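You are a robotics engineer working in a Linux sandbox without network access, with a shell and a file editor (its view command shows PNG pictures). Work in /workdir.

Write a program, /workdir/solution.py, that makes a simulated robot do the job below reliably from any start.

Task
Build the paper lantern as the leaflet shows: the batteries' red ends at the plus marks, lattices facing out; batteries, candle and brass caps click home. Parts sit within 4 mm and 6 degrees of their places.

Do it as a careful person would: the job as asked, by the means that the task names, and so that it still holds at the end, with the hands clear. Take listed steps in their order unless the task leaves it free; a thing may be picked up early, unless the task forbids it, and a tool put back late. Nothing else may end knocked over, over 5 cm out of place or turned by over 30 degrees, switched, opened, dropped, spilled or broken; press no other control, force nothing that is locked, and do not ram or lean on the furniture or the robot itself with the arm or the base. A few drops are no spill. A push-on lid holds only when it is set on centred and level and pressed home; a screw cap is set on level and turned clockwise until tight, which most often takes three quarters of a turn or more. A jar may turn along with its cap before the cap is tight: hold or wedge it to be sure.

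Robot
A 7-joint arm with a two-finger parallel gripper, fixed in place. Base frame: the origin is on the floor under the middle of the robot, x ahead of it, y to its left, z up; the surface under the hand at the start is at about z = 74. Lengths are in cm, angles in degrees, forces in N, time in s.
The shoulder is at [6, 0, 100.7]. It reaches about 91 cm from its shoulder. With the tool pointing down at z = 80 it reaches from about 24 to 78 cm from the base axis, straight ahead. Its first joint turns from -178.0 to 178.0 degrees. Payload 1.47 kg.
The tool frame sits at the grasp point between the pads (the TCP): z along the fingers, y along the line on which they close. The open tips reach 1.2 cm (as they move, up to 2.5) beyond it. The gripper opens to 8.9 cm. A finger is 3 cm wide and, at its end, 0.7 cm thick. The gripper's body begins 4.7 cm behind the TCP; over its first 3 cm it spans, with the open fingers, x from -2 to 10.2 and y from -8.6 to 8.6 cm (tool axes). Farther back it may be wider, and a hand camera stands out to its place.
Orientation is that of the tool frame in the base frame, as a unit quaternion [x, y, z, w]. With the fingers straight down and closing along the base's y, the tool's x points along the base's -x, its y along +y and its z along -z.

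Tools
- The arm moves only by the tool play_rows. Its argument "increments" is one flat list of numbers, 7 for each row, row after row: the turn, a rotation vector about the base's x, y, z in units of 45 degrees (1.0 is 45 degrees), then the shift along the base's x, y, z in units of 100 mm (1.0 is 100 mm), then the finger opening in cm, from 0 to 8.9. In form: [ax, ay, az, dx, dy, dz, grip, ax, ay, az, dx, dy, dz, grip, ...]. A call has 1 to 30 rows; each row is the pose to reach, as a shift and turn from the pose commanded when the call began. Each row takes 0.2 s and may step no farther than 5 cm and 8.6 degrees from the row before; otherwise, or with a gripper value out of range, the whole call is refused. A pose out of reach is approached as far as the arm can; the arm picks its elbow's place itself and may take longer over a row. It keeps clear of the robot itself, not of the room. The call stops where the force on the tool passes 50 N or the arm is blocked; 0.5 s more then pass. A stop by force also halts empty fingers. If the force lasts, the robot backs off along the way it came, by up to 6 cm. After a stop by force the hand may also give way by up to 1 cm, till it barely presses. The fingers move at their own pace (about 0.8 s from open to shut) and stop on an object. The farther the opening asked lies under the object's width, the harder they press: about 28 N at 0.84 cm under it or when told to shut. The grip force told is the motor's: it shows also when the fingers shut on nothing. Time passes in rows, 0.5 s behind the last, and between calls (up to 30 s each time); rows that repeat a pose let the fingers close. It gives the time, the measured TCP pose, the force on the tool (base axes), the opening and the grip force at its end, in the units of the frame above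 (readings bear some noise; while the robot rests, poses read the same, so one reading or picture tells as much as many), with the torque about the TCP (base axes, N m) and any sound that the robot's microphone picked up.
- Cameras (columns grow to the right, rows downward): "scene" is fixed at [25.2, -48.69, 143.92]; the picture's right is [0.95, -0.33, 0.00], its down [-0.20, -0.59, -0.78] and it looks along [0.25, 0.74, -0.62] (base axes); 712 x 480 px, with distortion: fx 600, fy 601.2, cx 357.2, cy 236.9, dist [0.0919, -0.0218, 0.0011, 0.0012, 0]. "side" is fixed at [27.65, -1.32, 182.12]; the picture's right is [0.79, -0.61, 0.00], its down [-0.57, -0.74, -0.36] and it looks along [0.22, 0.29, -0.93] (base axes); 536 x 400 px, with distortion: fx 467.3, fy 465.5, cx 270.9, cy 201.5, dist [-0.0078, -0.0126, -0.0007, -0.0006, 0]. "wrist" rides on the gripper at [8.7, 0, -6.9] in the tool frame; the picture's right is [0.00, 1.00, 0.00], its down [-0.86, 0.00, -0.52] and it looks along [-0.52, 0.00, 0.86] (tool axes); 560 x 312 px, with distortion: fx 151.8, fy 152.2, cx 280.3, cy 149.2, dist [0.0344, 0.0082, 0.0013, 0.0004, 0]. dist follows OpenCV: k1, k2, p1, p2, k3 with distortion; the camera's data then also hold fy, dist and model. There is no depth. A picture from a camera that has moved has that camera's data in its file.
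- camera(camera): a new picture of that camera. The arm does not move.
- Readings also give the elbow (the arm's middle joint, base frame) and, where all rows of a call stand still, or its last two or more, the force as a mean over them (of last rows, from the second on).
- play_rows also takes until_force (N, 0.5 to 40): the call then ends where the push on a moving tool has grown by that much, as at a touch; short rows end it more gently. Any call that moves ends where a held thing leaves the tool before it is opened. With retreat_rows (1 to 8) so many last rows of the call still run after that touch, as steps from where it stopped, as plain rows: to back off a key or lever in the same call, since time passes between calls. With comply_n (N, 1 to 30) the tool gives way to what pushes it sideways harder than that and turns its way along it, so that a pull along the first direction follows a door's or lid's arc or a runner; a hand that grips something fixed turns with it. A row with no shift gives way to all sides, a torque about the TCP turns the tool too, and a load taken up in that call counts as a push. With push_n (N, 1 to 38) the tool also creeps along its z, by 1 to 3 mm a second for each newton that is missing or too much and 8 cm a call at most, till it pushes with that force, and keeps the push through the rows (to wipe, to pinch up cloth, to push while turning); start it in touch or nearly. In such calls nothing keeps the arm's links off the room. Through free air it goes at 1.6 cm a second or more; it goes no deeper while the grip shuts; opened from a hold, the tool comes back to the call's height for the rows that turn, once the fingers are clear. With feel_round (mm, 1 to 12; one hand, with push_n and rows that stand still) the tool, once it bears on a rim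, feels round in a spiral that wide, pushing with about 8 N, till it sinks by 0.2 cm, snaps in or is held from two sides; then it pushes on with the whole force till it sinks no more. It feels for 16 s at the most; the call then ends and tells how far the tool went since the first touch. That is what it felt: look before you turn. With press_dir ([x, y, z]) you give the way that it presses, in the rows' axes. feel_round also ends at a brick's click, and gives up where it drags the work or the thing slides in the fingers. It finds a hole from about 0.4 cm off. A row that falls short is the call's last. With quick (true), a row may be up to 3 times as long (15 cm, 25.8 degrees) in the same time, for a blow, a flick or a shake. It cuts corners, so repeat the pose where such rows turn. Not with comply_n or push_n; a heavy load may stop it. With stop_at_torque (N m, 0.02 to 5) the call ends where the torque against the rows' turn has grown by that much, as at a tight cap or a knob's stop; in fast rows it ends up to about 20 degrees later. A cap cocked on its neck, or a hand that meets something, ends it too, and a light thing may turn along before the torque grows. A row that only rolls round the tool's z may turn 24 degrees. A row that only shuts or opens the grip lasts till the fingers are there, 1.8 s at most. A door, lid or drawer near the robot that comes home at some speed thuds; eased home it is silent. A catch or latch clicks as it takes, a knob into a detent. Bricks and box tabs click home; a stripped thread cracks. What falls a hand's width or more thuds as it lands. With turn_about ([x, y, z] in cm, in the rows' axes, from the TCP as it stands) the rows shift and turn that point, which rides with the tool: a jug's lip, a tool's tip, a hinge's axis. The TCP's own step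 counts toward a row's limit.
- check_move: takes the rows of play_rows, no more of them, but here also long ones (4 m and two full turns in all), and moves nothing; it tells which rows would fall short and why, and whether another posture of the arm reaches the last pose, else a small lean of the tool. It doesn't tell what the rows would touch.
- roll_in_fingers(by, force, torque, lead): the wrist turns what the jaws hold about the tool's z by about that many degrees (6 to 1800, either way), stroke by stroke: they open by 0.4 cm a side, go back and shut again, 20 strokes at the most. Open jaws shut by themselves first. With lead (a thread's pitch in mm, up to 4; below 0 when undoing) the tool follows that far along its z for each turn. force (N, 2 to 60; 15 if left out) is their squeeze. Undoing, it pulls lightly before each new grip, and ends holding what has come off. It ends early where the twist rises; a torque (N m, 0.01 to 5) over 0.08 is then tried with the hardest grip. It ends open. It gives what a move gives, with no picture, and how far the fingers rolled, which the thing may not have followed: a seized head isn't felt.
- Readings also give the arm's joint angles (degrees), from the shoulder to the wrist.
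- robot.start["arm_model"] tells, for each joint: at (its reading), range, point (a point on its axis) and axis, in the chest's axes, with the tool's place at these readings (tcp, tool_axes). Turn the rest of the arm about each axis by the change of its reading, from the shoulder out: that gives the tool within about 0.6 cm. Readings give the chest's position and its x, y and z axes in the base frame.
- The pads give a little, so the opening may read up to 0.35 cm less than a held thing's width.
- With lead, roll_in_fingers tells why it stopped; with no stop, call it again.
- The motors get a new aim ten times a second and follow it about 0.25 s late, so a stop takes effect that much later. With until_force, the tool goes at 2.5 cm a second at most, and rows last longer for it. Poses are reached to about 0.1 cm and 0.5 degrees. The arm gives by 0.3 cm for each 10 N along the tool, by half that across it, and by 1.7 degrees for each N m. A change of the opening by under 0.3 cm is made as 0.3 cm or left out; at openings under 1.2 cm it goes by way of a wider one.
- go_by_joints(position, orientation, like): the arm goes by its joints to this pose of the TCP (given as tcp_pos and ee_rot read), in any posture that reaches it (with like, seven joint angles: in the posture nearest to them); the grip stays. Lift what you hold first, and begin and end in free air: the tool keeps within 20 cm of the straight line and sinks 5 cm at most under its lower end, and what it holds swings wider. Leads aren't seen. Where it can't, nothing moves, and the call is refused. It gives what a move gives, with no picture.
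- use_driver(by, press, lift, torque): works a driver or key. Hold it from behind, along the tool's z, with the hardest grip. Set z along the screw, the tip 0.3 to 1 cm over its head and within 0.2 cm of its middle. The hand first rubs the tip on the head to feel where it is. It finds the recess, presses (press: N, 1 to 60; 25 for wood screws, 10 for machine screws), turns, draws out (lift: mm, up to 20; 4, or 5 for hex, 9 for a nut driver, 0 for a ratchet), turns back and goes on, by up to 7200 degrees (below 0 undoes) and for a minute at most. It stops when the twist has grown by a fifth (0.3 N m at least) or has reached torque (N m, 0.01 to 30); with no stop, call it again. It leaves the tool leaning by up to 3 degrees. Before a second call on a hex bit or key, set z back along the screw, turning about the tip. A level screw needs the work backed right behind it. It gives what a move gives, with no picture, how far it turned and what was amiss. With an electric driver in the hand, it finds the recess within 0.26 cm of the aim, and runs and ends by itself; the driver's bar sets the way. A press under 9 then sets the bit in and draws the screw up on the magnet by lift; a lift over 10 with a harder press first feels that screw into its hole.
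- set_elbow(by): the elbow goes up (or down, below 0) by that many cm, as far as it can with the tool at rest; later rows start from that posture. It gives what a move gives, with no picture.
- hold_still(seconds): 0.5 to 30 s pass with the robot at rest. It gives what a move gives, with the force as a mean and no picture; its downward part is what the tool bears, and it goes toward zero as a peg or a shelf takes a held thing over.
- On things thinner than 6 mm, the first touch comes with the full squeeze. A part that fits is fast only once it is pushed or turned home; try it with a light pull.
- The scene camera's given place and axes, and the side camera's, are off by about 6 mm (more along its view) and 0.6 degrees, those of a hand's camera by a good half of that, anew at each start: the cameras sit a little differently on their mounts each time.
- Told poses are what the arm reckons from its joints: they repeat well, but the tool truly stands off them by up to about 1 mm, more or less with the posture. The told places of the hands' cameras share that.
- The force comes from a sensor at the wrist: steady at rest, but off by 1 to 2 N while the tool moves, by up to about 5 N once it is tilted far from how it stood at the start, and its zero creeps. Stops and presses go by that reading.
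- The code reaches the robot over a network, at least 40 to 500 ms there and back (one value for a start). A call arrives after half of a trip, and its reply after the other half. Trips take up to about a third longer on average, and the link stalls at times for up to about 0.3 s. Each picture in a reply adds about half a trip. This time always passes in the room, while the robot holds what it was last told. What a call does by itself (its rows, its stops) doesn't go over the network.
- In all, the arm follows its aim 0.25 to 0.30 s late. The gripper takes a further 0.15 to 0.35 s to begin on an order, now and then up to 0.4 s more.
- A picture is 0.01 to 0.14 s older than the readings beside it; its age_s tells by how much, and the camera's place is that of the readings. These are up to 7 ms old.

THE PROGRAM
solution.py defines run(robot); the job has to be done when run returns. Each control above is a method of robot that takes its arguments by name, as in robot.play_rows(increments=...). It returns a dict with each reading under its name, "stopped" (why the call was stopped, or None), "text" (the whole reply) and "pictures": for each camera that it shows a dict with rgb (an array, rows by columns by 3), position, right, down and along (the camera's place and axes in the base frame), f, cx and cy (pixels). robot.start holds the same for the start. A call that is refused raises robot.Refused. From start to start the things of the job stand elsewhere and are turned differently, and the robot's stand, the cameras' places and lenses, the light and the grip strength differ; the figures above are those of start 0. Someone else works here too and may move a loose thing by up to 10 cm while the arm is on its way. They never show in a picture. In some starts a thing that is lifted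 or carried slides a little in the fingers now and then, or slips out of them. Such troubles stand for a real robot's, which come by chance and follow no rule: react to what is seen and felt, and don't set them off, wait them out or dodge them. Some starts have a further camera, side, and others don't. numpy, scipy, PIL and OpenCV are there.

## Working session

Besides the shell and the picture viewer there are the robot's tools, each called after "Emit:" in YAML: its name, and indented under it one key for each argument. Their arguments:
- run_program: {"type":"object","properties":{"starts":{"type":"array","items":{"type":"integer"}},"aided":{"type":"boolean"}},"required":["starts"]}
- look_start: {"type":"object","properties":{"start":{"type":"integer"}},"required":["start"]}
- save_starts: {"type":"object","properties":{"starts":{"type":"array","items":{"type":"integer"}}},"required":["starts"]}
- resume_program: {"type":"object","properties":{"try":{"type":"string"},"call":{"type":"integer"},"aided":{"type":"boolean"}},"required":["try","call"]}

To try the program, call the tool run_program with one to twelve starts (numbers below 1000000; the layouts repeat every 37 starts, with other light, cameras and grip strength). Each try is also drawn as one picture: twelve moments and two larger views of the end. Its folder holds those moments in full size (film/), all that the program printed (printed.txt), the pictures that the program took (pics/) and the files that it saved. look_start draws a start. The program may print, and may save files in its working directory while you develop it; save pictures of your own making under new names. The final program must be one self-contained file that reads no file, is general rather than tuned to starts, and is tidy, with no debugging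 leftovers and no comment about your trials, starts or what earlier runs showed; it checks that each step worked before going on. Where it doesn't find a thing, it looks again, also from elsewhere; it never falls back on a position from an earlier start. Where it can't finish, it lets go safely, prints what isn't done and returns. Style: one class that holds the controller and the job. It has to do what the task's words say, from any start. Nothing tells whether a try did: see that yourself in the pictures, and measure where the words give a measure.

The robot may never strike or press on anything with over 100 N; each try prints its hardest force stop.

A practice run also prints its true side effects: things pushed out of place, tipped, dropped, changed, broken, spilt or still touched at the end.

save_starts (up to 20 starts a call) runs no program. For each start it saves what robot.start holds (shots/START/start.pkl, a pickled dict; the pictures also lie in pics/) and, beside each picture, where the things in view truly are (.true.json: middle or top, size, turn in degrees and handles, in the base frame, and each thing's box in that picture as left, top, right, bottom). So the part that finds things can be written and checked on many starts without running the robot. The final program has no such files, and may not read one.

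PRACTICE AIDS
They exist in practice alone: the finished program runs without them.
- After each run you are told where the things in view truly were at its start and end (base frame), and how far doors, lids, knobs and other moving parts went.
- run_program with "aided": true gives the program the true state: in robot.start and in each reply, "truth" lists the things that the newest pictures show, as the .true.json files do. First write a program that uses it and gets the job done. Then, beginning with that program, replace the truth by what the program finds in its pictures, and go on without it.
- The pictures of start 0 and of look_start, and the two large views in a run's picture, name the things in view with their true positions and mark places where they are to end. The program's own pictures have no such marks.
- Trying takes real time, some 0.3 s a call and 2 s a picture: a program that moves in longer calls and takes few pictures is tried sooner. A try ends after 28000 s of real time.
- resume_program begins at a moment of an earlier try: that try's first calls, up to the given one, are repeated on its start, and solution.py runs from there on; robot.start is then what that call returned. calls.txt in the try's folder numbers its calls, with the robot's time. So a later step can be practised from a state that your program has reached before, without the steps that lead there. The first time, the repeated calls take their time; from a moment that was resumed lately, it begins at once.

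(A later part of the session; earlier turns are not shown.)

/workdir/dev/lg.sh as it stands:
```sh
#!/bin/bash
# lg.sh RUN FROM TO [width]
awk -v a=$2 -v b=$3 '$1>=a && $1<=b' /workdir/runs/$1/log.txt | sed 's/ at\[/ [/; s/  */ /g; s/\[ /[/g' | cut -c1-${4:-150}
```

```bash
cd /workdir && cat src/a_geom.py src/b_model.py; cat build.py
```

```text
"""Builds the paper lantern.

Lengths are in cm, angles in degrees and forces in N. A pose is a 4 x 4 matrix.
Every part has a model made of convex solids. The models are fitted to the edges
in the pictures, and they keep the hand clear of everything that has been seen.
"""
import itertools
import re
from types import SimpleNamespace

import cv2
import numpy as np
from scipy.spatial import ConvexHull, cKDTree
from scipy.spatial.transform import Rotation

X, Y, Z = np.eye(3)
inverse = np.linalg.inv


# ---------------------------------------------------------------- poses

def unit(v):
    v = np.asarray(v, float)
    return v / np.maximum(np.linalg.norm(v, axis=-1, keepdims=True), 1e-12)


def pose(rotation=None, place=(0, 0, 0)):
    T = np.eye(4)
    if rotation is not None:
        T[:3, :3] = rotation
    T[:3, 3] = place
    return T


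def shift(x=0.0, y=0.0, z=0.0):
    return pose(None, (x, y, z))


def turn(axis, angle):
    return pose(Rotation.from_rotvec(unit(axis) * np.radians(angle)).as_matrix())


def moved(T, by):
    return shift(*by) @ T


def nudge(v):
    """The pose given by a shift and a rotation vector in degrees."""
    return pose(Rotation.from_rotvec(np.radians(v[3:])).as_matrix(), v[:3])


def apply(T, points):
    return np.asarray(points, float) @ T[:3, :3].T + T[:3, 3]


def rotation_between(A, B):
    """The rotation vector, in degrees and base axes, that leads from A to B."""
    return np.degrees(Rotation.from_matrix(B[:3, :3] @ A[:3, :3].T).as_rotvec())


def apart(A, B):
    """The distance and the angle between two poses."""
    return np.linalg.norm(A[:3, 3] - B[:3, 3]), np.linalg.norm(rotation_between(A, B))


def blend(A, B, share):
    T = nudge(np.r_[0, 0, 0, share * rotation_between(A, B)]) @ A
    T[:3, 3] = A[:3, 3] + share * (B[:3, 3] - A[:3, 3])
    return T


def bearing(v):
    return np.degrees(np.arctan2(v[1], v[0]))


def angle_between(a, b):
    return np.degrees(np.arccos(np.clip(unit(a) @ unit(b), -1, 1)))


def wrap(angle):
    return (angle + 180) % 360 - 180


def flat(x, y, z, yaw):
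    return shift(x, y, z) @ turn(Z, yaw)


def hand_pose(place, heading, pitch=0.0):
    """Fingers down with the camera towards the heading; pitch swings the fingers that way."""
    return flat(*place, heading) @ turn(X, 180) @ turn(Y, pitch)


# ---------------------------------------------------------------- shapes

def along_edge(a, b, spacing):
    count = max(1, round(np.linalg.norm(b - a) / spacing))
    return a + (np.arange(count)[:, None] + 0.5) / count * (b - a)


def solid(corners):
    """A convex solid: its planes, its edges with the normals on either side, and points on them."""
    corners = np.unique(np.round(np.asarray(corners, float), 6), axis=0)
    hull = ConvexHull(corners)
    edges = []
    for face, others in enumerate(hull.neighbors):
        for k, other in enumerate(others):
            n1, n2 = hull.equations[face, :3], hull.equations[other, :3]
            if other > face and n1 @ n2 < 0.99999:
                edges.append((*corners[np.delete(hull.simplices[face], k)], n1, n2))
    _, distinct = np.unique(np.round(hull.equations, 3) + 0.0, axis=0, return_index=True)
    middle = (corners.min(0) + corners.max(0)) / 2
    corners = corners[hull.vertices]
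    return SimpleNamespace(corners=corners, planes=hull.equations[distinct], edges=edges, middle=middle,
                           radius=np.linalg.norm(corners - middle, axis=1).max(),
                           skin=np.vstack([corners] + [along_edge(a, b, 0.5) for a, b, _, _ in edges]))


def block(xs, ys, zs):
    """A box; a single number stands for that much to either side."""
    spans = [(-s, s) if np.isscalar(s) else s for s in (xs, ys, zs)]
    return solid(list(itertools.product(*spans)))


def ring(radius, z, count=24):
    a = np.arange(count) * 2 * np.pi / count
    return np.c_[radius * np.cos(a), radius * np.sin(a), np.full(count, z)]


def lathe(profile, count=24):
    """A round solid about z, from pairs of radius and height."""
    return solid(np.vstack([ring(r, z, count) for r, z in profile]))


def placed(T, body):
    return SimpleNamespace(planes=body.planes @ inverse(T), middle=apply(T, body.middle), radius=body.radius)


def loop(points, normal):
    """A closed line drawn on a face."""
    points = np.asarray(points, float)
    return [(a, b, normal, normal) for a, b in zip(points, np.roll(points, -1, 0))]


def band(radius, z):
    """A line drawn round a cylinder."""
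    points = ring(radius, z)
    return [(a, b, normal, normal) for a, b in zip(points, np.roll(points, -1, 0)) for normal in [unit((a + b) * (1, 1, 0))]]


def square(x, y, z, half):
    return [(x - half, y - half, z), (x + half, y - half, z), (x + half, y + half, z), (x - half, y + half, z)]


def depth_in(body, points):
    """How far points lie inside a solid; below zero outside."""
    return -(points @ body.planes[:, :3].T + body.planes[:, 3]).max(-1)


def shape(name, solids, marks=(), plain=(), spacing=0.3, middle=None, **traits):
    """A model, with points spread along the edges that its solids leave in the open.

    marks are further edges; plain solids take up room but have no edges worth looking for.
    """
    rows = []
    for owner, edges in [(body, body.edges) for body in solids] + [(None, marks)]:
        for a, b, n1, n2 in edges:
            points = along_edge(a, b, spacing)
            free = np.ones(len(points), bool)
            for body in solids:
                if owner is not None and body is not owner:
                    for n, m in ((n1, n2), (n2, n1)):
                        free &= depth_in(body, points + 0.01 * (n - unit(m - (m @ n) * n))) < 0
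            sharp = owner is None or n1 @ n2 < 0.7
            rows += [np.r_[p, (b - a) / len(points), n1, n2, sharp] for p in points[free]]
    rows = np.array(rows)
    solids = [*solids, *plain]
    corners = np.vstack([body.corners for body in solids])
    middle = (corners.min(0) + corners.max(0)) / 2 if middle is None else np.array(middle, float)
    return SimpleNamespace(name=name, solids=solids, corners=corners, middle=middle,
                           radius=np.linalg.norm(corners - middle, axis=1).max(),
                           points=rows[:, :3], steps=rows[:, 3:6], n1=rows[:, 6:9], n2=rows[:, 9:12],
                           sharp=rows[:, 12] > 0, **traits)


def joined(base, parts):
    """A model with the edges and solids of further ones, given as (model, pose), added to it."""
    whole, parts = SimpleNamespace(**vars(base)), [(base, np.eye(4)), *parts]
    whole.solids = [placed(T, body) for model, T in parts for body in model.solids]
    whole.points = np.vstack([apply(T, model.points) for model, T in parts])
    whole.sharp = np.concatenate([model.sharp for model, _ in parts])
    for name in ("steps", "n1", "n2"):
        setattr(whole, name, np.vstack([getattr(model, name) @ T[:3, :3].T for model, T in parts]))
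    whole.radius = np.linalg.norm(whole.points - base.middle, axis=1).max()
    return whole


def blocked(solids, eye, points, grow=0.0):
    """Which points the solids hide from the eye; all in the solids' frame."""
    rays = points - eye
    lengths = np.linalg.norm(rays, axis=1)
    rays = rays / lengths[:, None]
    hidden = np.zeros(len(points), bool)
    for body in solids:
        to = body.middle - eye
        near = np.flatnonzero((to @ to - (rays @ to) ** 2 < (body.radius + 2 * abs(grow)) ** 2) & ~hidden)
        if len(near):
            rate = rays[near] @ body.planes[:, :3].T
            rate[np.abs(rate) < 1e-9] = 1e-9
            t = (grow - body.planes[:, :3] @ eye - body.planes[:, 3]) / rate
            enter = np.where(rate < 0, t, 0).max(1)
            leave = np.minimum(np.where(rate > 0, t, np.inf).min(1), lengths[near])
            hidden[near] = enter < leave
    return hidden


# ---------------------------------------------------------------- the hand

CAMERA_PLACE = np.array([8.7, 0, -6.9])
SIGHT = unit([-0.38, 0, 0.92])
WIDEST = 8.9
HAND_BODY = [
    solid([(sx * x, sy * y, z) for x, y, z in ((2.0, 4.8, -4.6), (2.3, 5.2, -5.5), (3.7, 5.0, -13))
           for sx in (-1, 1) for sy in (-1, 1)]),
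    lathe([(5.0, -13), (5.0, -30)], 10),
    block((-5.5, -3), 2.2, (-13, -8.4))]
HAND_CAMERA = [
    solid([(x, y, z) for x, z in ((7.3, -7.6), (10.1, -5.9), (11.6, -8.5), (8.8, -10.2)) for y in (-1.6, 1.6)]),
    solid([(x, y, z) for x, z in ((8, -8.4), (9, -10), (3, -13.8), (3, -12)) for y in (-0.7, 0.7)])]
FINGER_CACHE = {}


def tip_reach(opening):
    """How far the finger tips stand beyond the TCP."""
    return np.sqrt(5.5 ** 2 - ((opening - 1.8) / 2) ** 2) - 3


def hand_solids(opening):
    """Fingers, links and body in the tool frame."""
    opening = round(opening * 20) / 20
    if opening not in FINGER_CACHE:
        y, z = opening / 2, tip_reach(opening)
        elbow_y, elbow_z = np.interp(opening, (0, 3.2, 6, 8.9), (5.1, 6.6, 7.7, 8.6)), z - 7.5
        outlines = [(1.5, [(y, z), (y + 0.7, z), (y + 0.7, z - 5), (y, z - 5)]),
                    (1.0, [(y + 0.7, z - 1.5), (y + 1.3, z - 1.5), (y + 1.3, z - 5), (y + 0.7, z - 5)]),
                    (1.6, [(y + 0.1, z - 5), (y + 1.6, z - 4.3), (elbow_y, elbow_z + 0.6),
                           (elbow_y, elbow_z - 0.8), (3, -9.5)])]
        FINGER_CACHE[opening] = [solid([(x, side * y, z) for y, z in outline for x in (-half, half)])
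                                 for half, outline in outlines for side in (-1, 1)] + HAND_BODY
    return FINGER_CACHE[opening]


# ---------------------------------------------------------------- the parts
#
# Traits of a model:
#   colours: (material, points) that tell it from other things and from itself turned round
#   plan:    (material, x span, y span, weight), how it looks from above at the height plan_z
#   lies:    the ways in which it rests on the ground under that plan
#   twins:   the turns about its z that leave it the same

ROUND = 24
TABLE = 74.0
MAT_TOP = TABLE + 0.8
CORNERS = [(6, 6), (-6, 6), (-6, -6), (6, -6)]


def spots(xs, ys, zs):
    return np.array(list(itertools.product(xs, ys, zs)), float)


def framed(material, x, y, rim):
    """The plan of a rectangle of some material with none of it round about."""
    return [(material, (-x, x), (-y, y), 1)] + [
        (material, *spans, -0.25) for side in (-1, 1)
        for spans in ((sorted((side * (x + rim), side * (x + 2 * rim))), (-y, y)),
                      ((-x, x), sorted((side * (y + rim), side * (y + 2 * rim)))))]


def turned(lies, step):
    return [turn(Z, yaw) @ T for T in lies for yaw in range(0, 360, step)]


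def mat_shape(name, holders, colours):
    """The origin lies in the top face; the holders are towards +y."""
    return shape(name, [block(14.4, 16.4, (-0.8, 0))], plain=holders, spacing=1.0, colours=colours,
                 plan=framed("pale", 14, 16, 1.2), plan_z=0.8, lies=turned([shift(z=0.8)], 90), twins=1)


def post_mat_shape():
    holders = [block((x - 1.3, x + 1.3), (4.9, 7.5), (0, 2)) for x in POST_ROW]
    cradles = [block((7.4, 12.6), (y - 0.4, y + 0.4), (0, 0.4)) for y in (-8.5, -13.5)]
    clips = [block((x - 0.3, x + 0.3), (y + side - 0.15, y + side + 0.15), (0, 1.15))
             for x in (8.1, 11.9) for y in (-8.5, -13.5) for side in (-0.88, 0.88)]
    return mat_shape("mat of the posts", holders + cradles + clips, [("timber", spots(POST_ROW, [6.2], [4, 7, 10]))])


def panel_mat_shape():
    racks = [block((x - 6.2, x + 6.2), (y - 0.9, y + 0.9), (0, 1.4)) for x in (-7.2, 7.2) for y in (0.5, 7.5)]
    return mat_shape("mat of the panels", racks, [("pink", spots([4.5, 7.2, 9.9], [0.5, 7.5], [4, 8]))])


def leaflet_shape():
    """The origin lies in the lower edge; the board leans back towards +y."""
    board = solid([(x, y + back, z) for x in (-20.5, 20.5) for y, z in ((0, 0), (14.5, 25.1)) for back in (0, 0.3)])
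    plan = [("grey", (-20, 20), (0.3, 6), 1), ("table", (-20, 20), (0.3, 6), -0.5), ("grey", (-20, 20), (-3, -0.5), -0.6),
            ("grey", (-24, -21.5), (-1, 0.5), -0.2), ("grey", (21.5, 24), (-1, 0.5), -0.2)]
    return shape("leaflet", [board], spacing=1.5, colours=[("grey", spots(range(-18, 19, 6), [0.4], [0.7]))],
                 plan=plan, plan_z=0, lies=[np.eye(4)], twins=1,
                 room=[solid([(x, y, z) for x in (-22.5, 22.5) for y, z in ((-0.4, 0), (13, 27), (19, 27), (19, 0))])])


def plinth_shape():
    """The origin lies in the top face; the plus marks are towards +x."""
    solids = [block(8, 8, (-2.8, 0)), lathe([(2.0, 0), (2.0, 0.7)])]
    marks = [edge for x, y in CORNERS for edge in loop(square(x, y, 0, 0.625), Z)] + loop(ring(1.6, 0.7), Z)
    for y in (-3.4, 3.4):
        solids.append(block(2.6, (y - 0.4, y + 0.4), (0, 0.4)))
        solids += [block(sorted((side * 2.62, side * 2.9)), (y - 0.5, y + 0.5), (0, 1.15)) for side in (-1, 1)]
        solids += [block((x - 0.28, x + 0.28), sorted((y + side * 0.75, y + side * 1.01)), (0, 1.15))
                   for x in (-1.9, 1.9) for side in (-1, 1)]
    colours = [("wood", spots([-5, 5], [-1, 1], [0])), ("wood", spots([-2, 2], [-6, 6], [0])),
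               ("pink", spots([3.3, 3.7], [-3.4, 3.4], [0.1]))]
    return shape("plinth", solids, marks, colours=colours, plan=framed("wood", 7.5, 7.5, 1.5), plan_z=2.8,
                 lies=turned([shift(z=2.8)], 90), twins=1)


def post_shape():
    """The origin lies in the shoulder; the grooves face +x and +y."""
    body, rim, floor = (0, 12), 0.375, 0.5
    tenon = solid(square(0, 0, 0, 0.58) + square(0, 0, -1.7, 0.58) + square(0, 0, -1.85, 0.43))
    solids = [block((-1, floor), (-1, floor), body), block((floor, 1), (-1, -rim), body),
              block((-1, -rim), (floor, 1), body), block((rim, 1), (rim, 1), body),
              lathe([(0.35, 12), (0.35, 13.9), (0.2, 14.4)], 12), tenon]
    lies = [shift(z=1 + abs(tilt) / 8) @ turn(Y, 90 + tilt) @ shift(z=-5.1) @ turn(Z, roll)
            for tilt in (0, -13, 13, -28, 28) for roll in (0, 90, 45)]
    return shape("post", solids, middle=(0, 0, 5.1), plan=framed("wood", 6.5, 0.8, 0.7), plan_z=1.5, lies=turned(lies, 180),
                 colours=[("timber", spots([0], [0], [2, 4, 6, 8, 10])), ("brass", spots([0], [0], [13.2, 13.8]))],
                 twins=1)


def panel_shape(name, paper):
    """The origin lies in the lower edge; the lattice faces -y."""
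    window = [(-4.45, 1), (4.45, 1), (4.45, 10.8), (-4.45, 10.8)]
    marks = [edge for side in (-1, 1) for edge in loop([(x, side * 0.3, z) for x, z in window], side * Y)]
    lies = [shift(z=0.3) @ turn(X, side) @ shift(z=-5.9) for side in (-90, 90)]
    plan = [(paper, (-4, 4), (-4.5, 4.5), 0.5), ("wood", (-5.4, 5.4), (5, 5.8), 0.25),
            ("wood", (-5.4, 5.4), (-5.8, -5), 0.25)]
    return shape(name, [block(5.45, 0.3, (0, 11.8))], marks, plan=plan, plan_z=0.6, lies=turned(lies, 180),
                 colours=[("timber", spots([-4, -2, 0, 2, 4], [0], [11.4]))],
                 twins=1)


def rail_shape():
    """The origin is the middle; the notches face +z."""
    solids = [block(8.4, 1, (-0.6, 0)), block(4.95, 1, (0, 0.6)),
              block((-8.4, -7.05), 1, (0, 0.6)), block((7.05, 8.4), 1, (0, 0.6))]
    marks = [edge for x in (-6, 6) for z, normal in ((0, Z), (-0.6, -Z)) for edge in loop(square(x, 0, z, 0.43), normal)]
    lies = [shift(z=0.6 + 0.4 * abs(np.sin(np.radians(roll)))) @ turn(X, roll) for roll in range(0, 360, 30)]
    return shape("rail", solids, marks, colours=[("wood", spots([-7.7, -4, -2, 0, 2, 4, 7.7], [0], [0]))],
                 plan=framed("wood", 8, 0.7, 0.8), plan_z=1.2, lies=lies, twins=2)


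def roof_shape():
    """The origin lies in the plug's lower face."""
    def outline(z):
        return [(a * p, b * q, z) for p, q in ((5.6, 4.0), (4.0, 5.6)) for a in (-1, 1) for b in (-1, 1)]
    solids = [solid(square(0, 0, 0, 4.7) + square(0, 0, 0.2, 4.9) + square(0, 0, 0.6, 4.9)),
              solid(outline(0.6) + outline(0.9) + square(0, 0, 2.2, 0.9)),
              lathe([(0.88, 2.2), (0.88, 4.2), (0.5, 4.6)], 16)]
    return shape("roof", solids, plan=framed("dark", 5, 5, 1), plan_z=1,
                 lies=[np.eye(4)] + turned([shift(z=0.1) @ turn(X, 7)], 90),
                 colours=[("dark", spots([-3.5, 3.5], [-3.5, 3.5], [1.2])), ("brass", spots([0], [0], [3.2]))],
                 twins=4)


def battery_shape():
    """The origin is the middle; the red end is towards +z."""
    plan = [("red", (1.1, 2.2), (-0.4, 0.4), 0.6), ("dark", (-2.2, 0.5), (-0.4, 0.4), 0.4)]
    return shape("battery", [lathe([(0.68, -2.48), (0.68, 2.38)])], band(0.68, 0.95), spacing=0.2, middle=(0, 0, 0), plan=plan, plan_z=0.7,
                 colours=[("red", spots([0], [0], [1.5, 1.9])), ("dark", spots([0], [0], [-1.8, -0.8, 0]))],
                 lies=[shift(z=0.7 + abs(tilt) / 30) @ turn(Y, 90 + tilt) for tilt in (0, -14, 14)], twins=ROUND)


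def candle_shape():
    """The origin lies in the base."""
    solids = [lathe([(1.5, 0), (1.5, 4.25)]), lathe([(0.3, 4.25), (0.44, 4.9), (0.3, 5.7), (0.1, 6.2)], 10)]
    return shape("candle", solids, middle=(0, 0, 2.1), plan=[("cream", (-1.6, 1.6), (-1.2, 1.2), 1)], plan_z=2,
                 colours=[("cream", spots([-0.7, 0.7], [-0.7, 0.7], [1, 2.5])), ("flame", spots([0], [0], [5.1, 5.5]))],
                 lies=[np.eye(4)] + turned([shift(-2.1, 0, 1.5) @ turn(Y, 90)], 45), twins=ROUND)


def cap_shape():
    """The origin lies in the open end."""
    return shape("cap", [lathe([(0.82, 0), (0.82, 1.2), (0.65, 1.55), (0.3, 1.8)], 20)], spacing=0.15,
                 plan=framed("brass", 0.5, 0.5, 1.2), plan_z=0.85,
                 colours=[("brass", spots([-0.3, 0.3], [-0.3, 0.3], [0.5, 1.1]))],
                 lies=[np.eye(4)] + turned([shift(-0.85, 0, 0.82) @ turn(Y, 90)], 45), twins=ROUND)


POST_ROW = (-9.5, -3, 3.5, 10)
POST_MAT, PANEL_MAT, LEAFLET = post_mat_shape(), panel_mat_shape(), leaflet_shape()
PLINTH, POST, RAIL, ROOF = plinth_shape(), post_shape(), rail_shape(), roof_shape()
CREAM_PANEL, RED_PANEL = PANELS = panel_shape("cream panel", "cream"), panel_shape("red panel", "red")
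BATTERY, CANDLE, CAP = battery_shape(), candle_shape(), cap_shape()
RACKED = {
    "mat of the posts": [(POST, shift(x, 6.2, 2)) for x in POST_ROW],
    "mat of the panels": [(model, shift(x, y)) for model, x in ((CREAM_PANEL, -7.2), (RED_PANEL, 7.2))
                          for y in (0.5, 7.5)]}
STOCK = [(POST_MAT, 1), (PANEL_MAT, 1), (LEAFLET, 1), (PLINTH, 1), (ROOF, 1), (RAIL, 4), (CANDLE, 1), (BATTERY, 2),
         (CAP, 4), (POST, 4), (CREAM_PANEL, 2), (RED_PANEL, 2)]


def leaflet_steps():
    """The seats, step by step as the leaflet shows them."""
    def sides(yaws, T):
        return [turn(Z, yaw) @ shift(y=-6) @ T for yaw in yaws]
    steps = [("batteries", BATTERY, [shift(0, y, 1.1) @ turn(Y, 90) for y in (-3.4, 3.4)], 0.75),
             ("candle", CANDLE, [np.eye(4)], 0.7),
             ("posts", POST, sides((0, 90, 180, 270), shift(x=-6)), 1.85),
             ("cream panels", CREAM_PANEL, sides((0, 180), np.eye(4)), 12),
             ("red panels", RED_PANEL, sides((90, 270), np.eye(4)), 12),
             ("lower rails", RAIL, sides((0, 180), shift(z=12.6)), 2.4),
             ("upper rails", RAIL, sides((90, 270), shift(z=12.6) @ turn(X, 180)), 1.8),
             ("brass caps", CAP, [shift(x, y, 13.2) for x, y in CORNERS], 1.2),
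             ("roof", ROOF, [shift(z=12.6)], 0.6)]
    return [(name, [SimpleNamespace(key=(name, k), model=model, pose=T, entry=entry, part=None, tries=0)
                    for k, T in enumerate(poses)]) for name, model, poses, entry in steps]


def way(axes, width, anchor, depth, contacts, least, cost=0.0, slant=0, thinnest=None):
    """A way to take a part: the fingers close along one of the axes (without axes: across z, or slanted that much).

    The anchor is best held that deep behind the tips; at least so many contacts must lie on the pads.
    A way with a cost only serves to move the part to where it can be taken better; the part may then
    turn between the fingers until it is at its thinnest.
    """
    return SimpleNamespace(axes=axes, width=width, anchor=np.array(anchor, float), depth=depth, contacts=contacts,
                           least=least, cost=cost, slant=slant, thinnest=thinnest or width)


def pinch(axes, width, z, depth, cost, **traits):
    """A way to take a round part by a single point of its axis."""
    return way(axes, width, (0, 0, z), depth, spots([-0.1, 0.1], [-0.1, 0.1], [z]), 4, cost, **traits)


def on_axis(low, high):
    return spots([0], [0], np.arange(low, high + 0.01, 0.1))


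FROM_TOP = way([Y], 0.6, (0, 0, 9.8), 2.5, spots(np.arange(-5, 5.1, 0.25), [0], [9.5, 10, 11.5]), 14)
POST_SIDE = np.vstack([on_axis(0.2, 11.8) + (across, across, 0) for across in (-0.6, 0, 0.6)])
RAIL_SIDE = spots(np.arange(-4.5, 4.6, 0.25), [0], [-0.4, 0, 0.4])
WAYS = {
    "battery": [way(None, 1.4, (0, 0, 0), 0.4, on_axis(-2.3, 2.3), 9), pinch([Z], 5, 0, 0.45, 1.0)]
    + [way(None, 1.4, (0, 0, z), 0.4, on_axis(-2.3, 2.3), 7, 1.5) for z in (-1.5, 1.5)],
    "candle": [way(None, 3, (0, 0, 2.6), 1.0, on_axis(0.2, 4.1), 14), pinch([Z], 6.2, 3.1, 1.0, 3.0, thinnest=5.8)]
    + [way(None, 3, (0, 0, z), 1.0, on_axis(0.2, 4.1), 8, 2.0) for z in (0.8, 3.6)],
    "post": [way([X, Y], 2, (0, 0, 9.4), 1.4, on_axis(7, 11.8), 18)]
    + [way([X, Y], 2, (0, 0, z), 1.0, POST_SIDE, 30, 0.6) for z in (2, 5, 7.5, 9.5)]
    + [way(turn(Z, roll)[:3, :2].T, 2.25, (0, 0, z), 0.9, POST_SIDE, 30, 1.5) for z in (2, 6, 10) for roll in (-20, 20)],
    "cream panel": [FROM_TOP], "red panel": [FROM_TOP],
    "rail": [way([Y], 2, (0, 0, 0), 0.35, RAIL_SIDE, 9)]
    + [way([turn(X, roll)[:3, 1]], 2.25, (0, 0, 0), 0.5, spots(np.arange(-4.5, 4.6, 0.25), [0], [0]), 9, 1.0)
       for roll in (-22, -11, 11, 22)]
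    + [way([axis], width, (0, 0, 0), depth, RAIL_SIDE, 4, 1.5) for axis, width, depth in ((Y, 2, 0.1), (Z, 1.2, 0.5))],
    "cap": [way(None, 1.64, (0, 0, 0.7), 0.5, on_axis(0.1, 1.2), 7), pinch([Z], 1.8, 0.9, 0.55, 1.5)]
    + [pinch(None, 2.05, 0.75, 0.55, 2.5, slant=slant, thinnest=1.64) for slant in (22, 45, 67)],
    "roof": [way(None, 1.76, (0, 0, 3.4), 0.9, on_axis(2.4, 4.2), 11)]}
LIFT = {"post": 2.8}
RIGHTS_ITSELF = {"cap": 24, "candle": 10, "rail": 12, "battery": 16}
RESTS = {"battery": [None], "candle": [Z, None], "cap": [Z, None], "post": [Z, None], "rail": [Z, -Z, X, -X]}
PRESSING = {"battery": (0.7, 0), "candle": (4.25, 1.8), "cap": (1.8, 0)}
WORKING = {"batteries": (1, 1), "candle": (0, 0), "brass caps": (0, 0)}
"usage: build.py final | build.py [stop=NAME] [resume=RUN:CALL]"
import sys,glob
src=''.join(open(f).read() for f in sorted(glob.glob('/workdir/src/*.py')))
if sys.argv[1:]==['final']:
    out=[]
    for l in src.split('\n'):
        if l.endswith('#DEV'): continue
        if l.endswith('#DEDENT'): l=l[4:-len('  #DEDENT')]
        out.append(l)
    src='\n'.join(out)
else:
    c=dict(a.split('=') for a in sys.argv[1:])
    if 'resume' in c: r,n=c['resume'].split(':'); c['resume']=(r,int(n))
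    src+=f'\nCONFIG={c!r}\n'+open('/workdir/dev/hook.py').read()
compile(src,'solution.py','exec'); open('/workdir/solution.py','w').write(src); print(len(src.split('\n')),'lines')
```

```bash
cd /workdir && cat dev/ed.py dev/lib.py dev/hook.py && cat dev/tr.py && dev/lg.sh 024_start21 0 2000 170 | grep -n -i -E "refit|panel" | head -40
```

```text
def sub(f,a,b,n=1):
    f='/workdir/'+(f if '/' in f else 'src/'+f+('' if f.endswith('.py') else '.py')); s=open(f).read(); assert a in s,(f,a[:80]); open(f,'w').write(s.replace(a,b,n))
def between(f,a,b,new):
    f='/workdir/'+(f if '/' in f else 'src/'+f+('' if f.endswith('.py') else '.py')); s=open(f).read(); i=s.index(a); j=s.index(b,i) if b else len(s); open(f,'w').write(s[:i]+new+s[j:])
import sys,glob,pickle; sys.path.insert(0,'/workdir')
for _f in sorted(glob.glob('/workdir/src/*.py'))+['/workdir/dev/hook.py']: exec(compile(open(_f).read(),_f,'exec'))
from tl import save,up,tile,load,truth
np.set_printoptions(precision=2,suppress=True,linewidth=170)
def oldlog(run):
    out=[]
    for p in pickle.load(open(f'/workdir/runs/{run}/log.pkl','rb')):
        w=p['f']<200
        v=make_view(p,pose(p['R'],p['p']),p['g']); v.name=p['name']; v.wrist=w; v.truth=p.get('truth'); out.append(v)
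    return out
def rundir(r): return sorted(glob.glob(f'/workdir/runs/{r}*'),key=len)[0]
def fits(r):
    out={}; f=open(rundir(r)+'/fits.pkl','rb')
    while True:
        try: d=pickle.load(f)
        except EOFError: return out
        out[d['k']]=d
def ck(r,n):
    b=ck0(r,n)
    for t in b.things: t.__dict__.setdefault("shunned",[])
    return b
def ck0(r,n):
    b=LanternBuilder.__new__(LanternBuilder); b.__dict__.update(_U(open(f'{rundir(r)}/ck_{n}.pkl','rb')).load()); b.note=lambda *a:None; return b
def world(d): 
    out=[thing(_NAMED[n],T) for n,T,lost in d['things'] if not lost]
    return out
def draw(view,items,k=4,others=(),pad=14,box=None,gam=.8):
    pts=[]
    for m,T in items:
        sh=visible_edges(view,m,T,others); pts.append(project(view,apply(T,m.points[sh])))
    P=np.vstack(pts) if pts else np.zeros((0,2))
    if box is None:
        Q=P if len(P) else project(view,apply(items[0][1],items[0][0].corners))
        lo=np.clip(Q.min(0)-pad,0,view.size-20).astype(int);hi=np.clip(Q.max(0)+pad,lo+20,view.size).astype(int)
    else: lo,hi=np.array(box[:2]),np.array(box[2:])
    if k>20: k=k/max(hi-lo)
    im=up((255*(view.smooth[lo[1]:hi[1],lo[0]:hi[0]].clip(0,255)/255)**gam).astype(np.uint8),k)
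    for u in P: cv2.circle(im,tuple(np.round(((u-lo+.5)*k-.5)*16).astype(int)),13,(0,255,255),-1,cv2.LINE_AA,4)
    return im
def plane(v,T,r1,r2,k,grid=1.):
    "picture of the xy plane of T"
    a,b=np.meshgrid(np.arange(r1[0],r1[1],1/k),np.arange(r2[1],r2[0],-1/k))
    m=project(v,apply(T,np.dstack([a,b,0*a]))).astype(np.float32)
    im=cv2.remap(v.smooth,m,None,cv2.INTER_CUBIC).clip(0,255);im=(255*(im/255)**.7).astype(np.uint8)
    for x in np.arange(np.ceil(r1[0]/grid),r1[1]/grid)*grid:
        for y in np.arange(np.ceil(r2[0]/grid),r2[1]/grid)*grid: cv2.circle(im,(int(round((x-r1[0])*k)),int(round((r2[1]-y)*k))),2 if x%1==0 and y%1==0 else 1,(0,255,255) if x and y else (255,0,255),-1)
    return im
def rayd(v,uv):
    K=np.array([[v.focal[0],0,v.centre[0]],[0,v.focal[1],v.centre[1]],[0,0,1]])
    n=cv2.undistortPointsIter(np.array(uv,float).reshape(-1,1,2),K,v.dist,None,None,(3,50,1e-9))[:,0]
    return unit(np.c_[n,np.ones(len(n))]@camera_of(v)[:3,:3].T)
def onz(v,uv,z):
    d=rayd(v,uv);c=camera_of(v)[:3,3];return c+d*((z-c[2])/d[:,2:])


# ================================================================ DEV ONLY
import pickle as _pk, time as _tm, os as _os, json as _js, traceback as _tb, io as _io
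np.set_printoptions(precision=2, suppress=True, linewidth=220)
def vec(T): return np.r_[T[:3,3],np.degrees(Rotation.from_matrix(T[:3,:3]).as_rotvec())]
_NAMED = {m.name: m for m, _ in STOCK}
_NAMED.update({f'{n}#{k}': w for n, ws in WAYS.items() for k, w in enumerate(ws)})
_TRUE = {'battery': 'lantern battery', 'post': 'grooved post', 'rail': 'top rail', 'roof': 'lantern roof', 'plinth': 'lantern plinth', 'lantern': 'lantern plinth', 'cream panel': 'cream lattice panel', 'red panel': 'red lattice panel'}
_IDS = {id(v): k for k, v in _NAMED.items()}
def _pic(path):
    p = _js.load(open(path + '.json')); p['rgb'] = cv2.imread(path + '.png')[..., ::-1].copy(); return p
def _view(meta):
    if '/pics/' in meta['path']:
        import glob; want = meta['tool'][:3, 3] + meta['tool'][:3, :3] @ CAMERA_PLACE
        meta['path'] = min(glob.glob(_os.path.dirname(meta['path']) + '/*wrist.json'), key=lambda f: np.linalg.norm(_js.load(open(f))['position'] - want))[:-5]
    v = make_view(_pic(meta['path']), meta['tool'], meta['opening']); v.fix = meta['fix']; v.path = meta['path']; return v
def _meta(v): return dict(path=v.path, tool=v.tool, opening=v.opening, fix=v.fix)
class _P(_pk.Pickler):
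    def persistent_id(s, o):
        if id(o) in _IDS: return _IDS[id(o)]
        if isinstance(o, SimpleNamespace) and hasattr(o, 'smooth'): return _pk.dumps(_meta(o)).hex()
class _U(_pk.Unpickler):
    cache = {}
    def persistent_load(s, k):
        if k in _NAMED: return _NAMED[k]
        if k not in s.cache: s.cache[k] = _view(_pk.loads(bytes.fromhex(k)))
        return s.cache[k]
class _Robot:
    def __init__(s, r, n=0): s.r = r; s.n = n; s.start = r.start; s.Refused = r.Refused; s.f = open('calls.log', 'w', buffering=1); s.truth = []; s.tf = open('truth.log', 'w', buffering=1)
    def __getattr__(s, name):
        def call(**kw):
            d = getattr(s.r, name)(**kw); s.n += 1
            if name == 'camera' and d.get('truth') is not None:
                s.truth = d['truth']['things'] if isinstance(d['truth'], dict) else d['truth']
                print(s.n, _js.dumps([[t['name'], t.get('centre'), t.get('yaw'), t.get('tilt')] for t in s.truth]), file=s.tf)
            inc = kw.get('increments'); o = {k: v for k, v in kw.items() if k != 'increments'}
            extra = [l for l in d['text'].split('\n') if l.split(':')[0] not in ('time', 'tcp_pos', 'ee_rot', 'ft_force', 'ft_torque', 'grip_width', 'finger_force', 'joint angles', 'elbow', 'chest position', 'chest axes', "joints allow a turn about the tool's z of")]
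            print(s.n, d.get('time'), name, f'{len(inc)//7}r g{inc[-1]:.1f}' if inc else '', o or '', d.get('tcp_pos'), 'F', d.get('ft_force'), 'T', d.get('ft_torque'), 'w', d.get('grip_width'), d.get('finger_force'), np.round(d.get('joint angles', [])).astype(int).tolist(), ' | '.join(extra)[:260] if name != 'camera' else '', file=s.f)
            return d
        return call
class _Dev(LanternBuilder):
    def seen(s, v, picture):
        if True:
            _os.makedirs('mine', exist_ok=True); v.path = f'{_os.getcwd()}/mine/{s.robot.n:03d}_wrist'; p = dict(picture)
            cv2.imwrite(v.path + '.png', np.asarray(p.pop('rgb'))[..., 2::-1]); _js.dump({k: np.asarray(x).tolist() for k, x in p.items()}, open(v.path + '.json', 'w'))
    def note(s, tag, r, *rest):
        head = f'{s.robot.n} {s.reply["time"]:.0f}s {tag}'
        if r is not None:
            s.k += 1; head += f' #{s.k} {r.model.name} s{r.score:.2f} c{r.colour:.2f} n{r.seen:.0f} at{apply(r.pose, r.model.middle)}'
            name = _TRUE.get(r.model.name); mid = apply(r.pose, (r.model.corners.min(0) + r.model.corners.max(0)) / 2 if r.model is POST else r.model.middle)
            near = min([t for t in s.robot.truth if t['name'] == name], key=lambda t: np.linalg.norm(mid - t['centre']), default=None)
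            if near:
                e = mid - near['centre']; lw = r.pose[:3, 2 if r.model is BATTERY else 0]
                head += f' err{e} yaw{(bearing(lw) - near["yaw"] + 45) % 90 - 45:.0f} t{near["tilt"]}'
            _pk.dump(dict(k=s.k, n=s.robot.n, tag=tag, model=r.model.name, pose=r.pose, views=[_meta(v) for v in r.views], things=[(t.model.name, t.pose, t.lost) for t in s.things]), s.fits); s.fits.flush()
        print(head, *rest, file=s.log)
        if tag.isupper() and s.shown < 6: s.shown += 1; print(head[:60], *rest[:1])
    def checkpoint(s, name):
        with open(f'ck_{s.robot.n}.pkl', 'wb') as f: _P(f).dump({k: v for k, v in s.__dict__.items() if k not in ('robot', 'log', 'fits', 'reply', 'base', 'shown')})
        s.note('--- ' + name, None, f'cpu {_tm.process_time():.0f}')
        if name == CONFIG.get('stop'): raise SystemExit
        if CONFIG.get('collect'):
            out = []
            for t in sorted([t for t in s.things if t.carrier is None and not is_large(t.model)], key=lambda t: bearing(middle_of(t) - SHOULDER)):
                vs = []
                try:
                    for k in range(3): vs.append(s.look_at(middle_of(t), 15 + t.model.radius / 2, earlier=vs))
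                except RuntimeError as e: s.note('TROUBLE', None, e)
                out.append((t, vs))
            with open('collect.pkl', 'wb') as f: _P(f).dump((s.things, s.table, out))
            raise SystemExit
def run(robot):
    global NUMBERS
    n = 0
    if CONFIG.get('resume'): n = CONFIG['resume'][1]
    b = _Dev(_Robot(robot, n)); b.k = b.shown = 0; b.base = n; b.log = open('log.txt', 'w', buffering=1); b.fits = open('fits.pkl', 'wb')
    if n:
        b.__dict__.update(_U(open(f'/workdir/runs/{CONFIG["resume"][0]}/ck_{n}.pkl', 'rb')).load()); NUMBERS = itertools.count(1000 + n * 10)
    try: b.run(); b.note('END', None, f'cpu {_tm.process_time():.0f}')
    except SystemExit: pass
    except Exception: print(_tb.format_exc()[-900:]); print(_tb.format_exc(), file=b.log)
"tr.py RUN: condensed troubles"
import glob,sys,re
for d in sorted(glob.glob(f'/workdir/runs/{sys.argv[1]}*'),key=lambda d:int(d.split('start')[1])):
    out=[]; prev=None
    for l in open(d+'/log.txt'):
        w=l.split()
        if len(w)>2 and w[0].isdigit() and w[2] in('MISHAP','TROUBLE','SHORT','MAKING','NUDGE','END'):
            t=' '.join(w[3:10]) if w[2] in('MISHAP','TROUBLE') else ' '.join(w[2:5]) if w[2]!='SHORT' else 'SHORT'
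            if prev and prev[1]==t:
                if w[0]!=prev[3]: prev[2]+=1; prev[3]=w[0]
            else: prev=[w[0],t,1,w[0]]; out.append(prev)
    print(d.split('/')[-1],'; '.join(f'{n} {t}'+(f' x{c}' if c>1 else '') for n,t,c,_ in out)[:int(sys.argv[2]) if len(sys.argv)>2 else 600])
2:9 16s found #2 mat of the panels s0.39 c0.61 n1225 [19.16 57.4 75.13]
6:26 57s refit #6 mat of the posts s0.71 c1.00 n2221 [62.22 19.55 75.42] 0.61 [-0.74 -0.61 0.02] [-0.1 0.01 -0.07]
7:26 57s refit #7 mat of the panels s0.39 c0.83 n1791 [19.12 56.78 75.1 ] 0.38 [-0.05 -0.62 0. ] [-0. -0.02 -0.11]
8:26 57s refit #8 leaflet s0.32 c0.89 n476 [70.42 56.2 86.55] 0.35 [0.13 -0.17 0. ] [-0.01 -0. 1.17]
231:582 1218s refit #154 post s0.79 c0.76 n208 [60. 30.63 81.9 ] err[-0.09 0.13 0.07] yaw-0 t0 0.79 [0.07 -0.03 -0. ] [-0.25 0.44 0.02]
233:584 1223s refit #155 post s0.73 c0.81 n491 [60.06 30.68 81.89] err[-0.03 0.17 0.07] yaw0 t0 0.69 [0.06 0.05 -0.01] [0.31 -0.31 0.43]
242:599 1257s refit #161 post s0.78 c0.92 n255 [64.61 26.04 81.9 ] err[-0.09 0.14 0.07] yaw-1 t0 0.78 [0.09 -0. -0. ] [-0.16 0.31 -0.37]
244:601 1261s refit #162 post s0.70 c0.96 n492 [64.59 26. 81.89] err[-0.11 0.1 0.07] yaw-0 t0 0.73 [-0.02 -0.04 -0.01] [0.29 -0.27 0.1 ]
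253:616 1296s refit #168 post s0.77 c1.00 n501 [69.24 21.41 81.89] err[-0.06 0.11 0.06] yaw-1 t0 0.77 [0.14 -0.02 -0.01] [-0.11 0.3 -1.14]
255:618 1301s refit #169 post s0.75 c0.92 n782 [69.25 21.41 81.86] err[-0.05 0.11 0.04] yaw-1 t0 0.73 [0.01 0. -0.02] [0.23 -0.03 0.19]
264:633 1338s refit #175 post s0.71 c1.00 n530 [73.84 16.85 81.89] 0.71 [0.17 0.04 -0.01] [0.73 0.37 0.03]
267:636 1343s refit #176 post s0.70 c0.97 n775 [73.84 16.84 81.88] 0.7 [-0. -0.01 -0.01] [0.02 0.03 -0.05]
276:651 1379s --- cream panels cpu 119
277:655 1387s refit #182 cream panel s0.54 c1.00 n556 [19.65 67.45 80.69] err[-0.75 0.85 -0.01] yaw0 t0 0.54 [-0.07 0.29 -0.01] [0.62 -0.68 0.27]
278:655 1387s plan cream panel ('cream panels', 1) cost 1.8 open 2.4 gap 0.60 tilt 1/0 [0. 0. 9.77 0. 180. 0. ]
279:657 1390s refit #183 cream panel s0.56 c1.00 n767 [19.65 67.4 80.68] err[-0.75 0.8 -0.02] yaw-1 t0 0.71 [0. -0.05 -0.01] [-0.75 -0.22 -0.61]
280:662 1400s hold #184 cream panel s0.25 c0.71 n271 [19.61 67.51 84.4 ] err[-0.79 0.91 -0. ] yaw0 t1 [0. -0.01 0.47] | alt 0.28 n274 [-0.06 -0.02 -0.32] 0.6
281:665 1410s hold #185 cream panel s0.22 c0.81 n270 [45.5 41.66 97.66] err[0.9 -0.64 -0.04] yaw0 t0 [0.05 0. -0.2 ] | alt 0.37 n280 [0.05 -0.17 1.76] 0.6
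282:665 1410s slid #186 cream panel s0.37 c0.85 n280 [45.6 41.59 97.84] err[1. -0.71 0.14] yaw0 t0 [0.05 -0.17 1.76]
284:667 1414s MISHAP a panel met something over its grooves
285:667 1414s replan ('cream panels', 0) cost 0.5 tilt 2 [38.52 32.1 86.41]
286:670 1422s hold #188 cream panel s0.36 c0.75 n283 [38.52 32.12 97.75] err[-1.08 0.82 0.15] yaw0 t3 [-0. -0.03 0.38] | alt 0.37 n289 [0.06 -0.07 0.57] 0.6
288:670 1422s MISHAP a panel has slid in the fingers
290:673 1430s hold #190 cream panel s0.35 c0.85 n284 [69.88 -3.97 82.92] err[1.28 0.03 0.12] yaw-0 t3 [0.03 -0.02 0.13] | alt 0.35 n289 [0.06 -0.04 0.21] 0.6
291:681 1444s squared #191 cream panel s0.68 c0.80 n263 [68.8 -3.95 82.92] err[0. 0.05 0.02] yaw0 t0 [0.92 -0.01 0.01 0.39 -0.07 0.32]
292:681 1444s replan ('cream panels', 0) cost 0.5 tilt 2 [37.6 32.64 86.56]
293:684 1453s hold #192 cream panel s0.53 c0.62 n275 [38.28 32.16 97.69] err[-0.22 0.16 -0.01] yaw1 t2 [0.1 -0.04 0.72] | alt 0.60 n276 [0.18 -0.15 0.53] 0.6
300:697 1486s check #195 cream panel s0.77 c1.00 n186 [38.23 32. 82.71] err[-0.27 -0. 0.01] yaw0 t0 0.23 [-0.06 -0.1 0.01] [0.77 0.73 0.75 0.78 0.23 0.34]
301:697 1486s --- cream panels cpu 121
302:699 1491s refit #196 cream panel s0.59 c1.00 n161 [14.59 62.42 80.7 ] err[-0.71 0.62 -0. ] yaw-0 t0 0.59 [0. 0.02 -0. ] [-0.14 0.13 -0.01]
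303:699 1491s plan cream panel ('cream panels', 1) cost 1.2 open 2.4 gap 0.60 tilt 0/0 [0. 0. 9.77 0. 180. 0. ]
304:701 1493s refit #197 cream panel s0.67 c1.00 n370 [14.66 62.43 80.69] err[-0.64 0.63 -0.01] yaw-0 t0 0.73 [0.06 0.01 -0.01] [0.15 -0.38 -0.22]
305:706 1504s hold #198 cream panel s0.35 c0.73 n279 [14.67 62.52 84.51] err[-0.63 0.72 0.01] yaw0 t0 [0. -0.03 0.41] | alt 0.48 n283 [0.04 -0.23 0.52] 0.6
306:706 1504s slid #199 cream panel s0.48 c0.71 n283 [14.64 62.55 84.71] err[-0.66 0.75 0.21] yaw1 t0 [0.04 -0.23 0.52]
307:709 1513s hold #200 cream panel s0.40 c0.80 n290 [45.42 41.81 97.69] err[0.62 -0.49 0.29] yaw-1 t1 [-0.04 -0.03 -0.35] | alt 0.41 n291 [0.01 -0.06 -0.19] 0.6
309:711 1518s MISHAP a panel met something over its grooves
310:711 1518s replan ('cream panels', 1) cost 3.4 tilt 1 [45.59 41.79 86.23]
311:713 1520s hold #202 cream panel s0.43 c0.80 n290 [45.57 41.85 97.74] err[0.67 -0.45 0.24] yaw-0 t2 [0.01 -0.01 -0.07] | alt 0.43 n291 [0.02 -0.01 -0.03] 0.6
313:715 1524s MISHAP a panel met something over its grooves
315:717 1530s hold #204 cream panel s0.44 c0.82 n291 [69.92 -3.98 82.91] err[0.92 0.02 0.21] yaw-0 t3 [0.05 -0.03 0.19] | alt 0.46 n292 [0.09 -0.06 0.39] 0.6
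```

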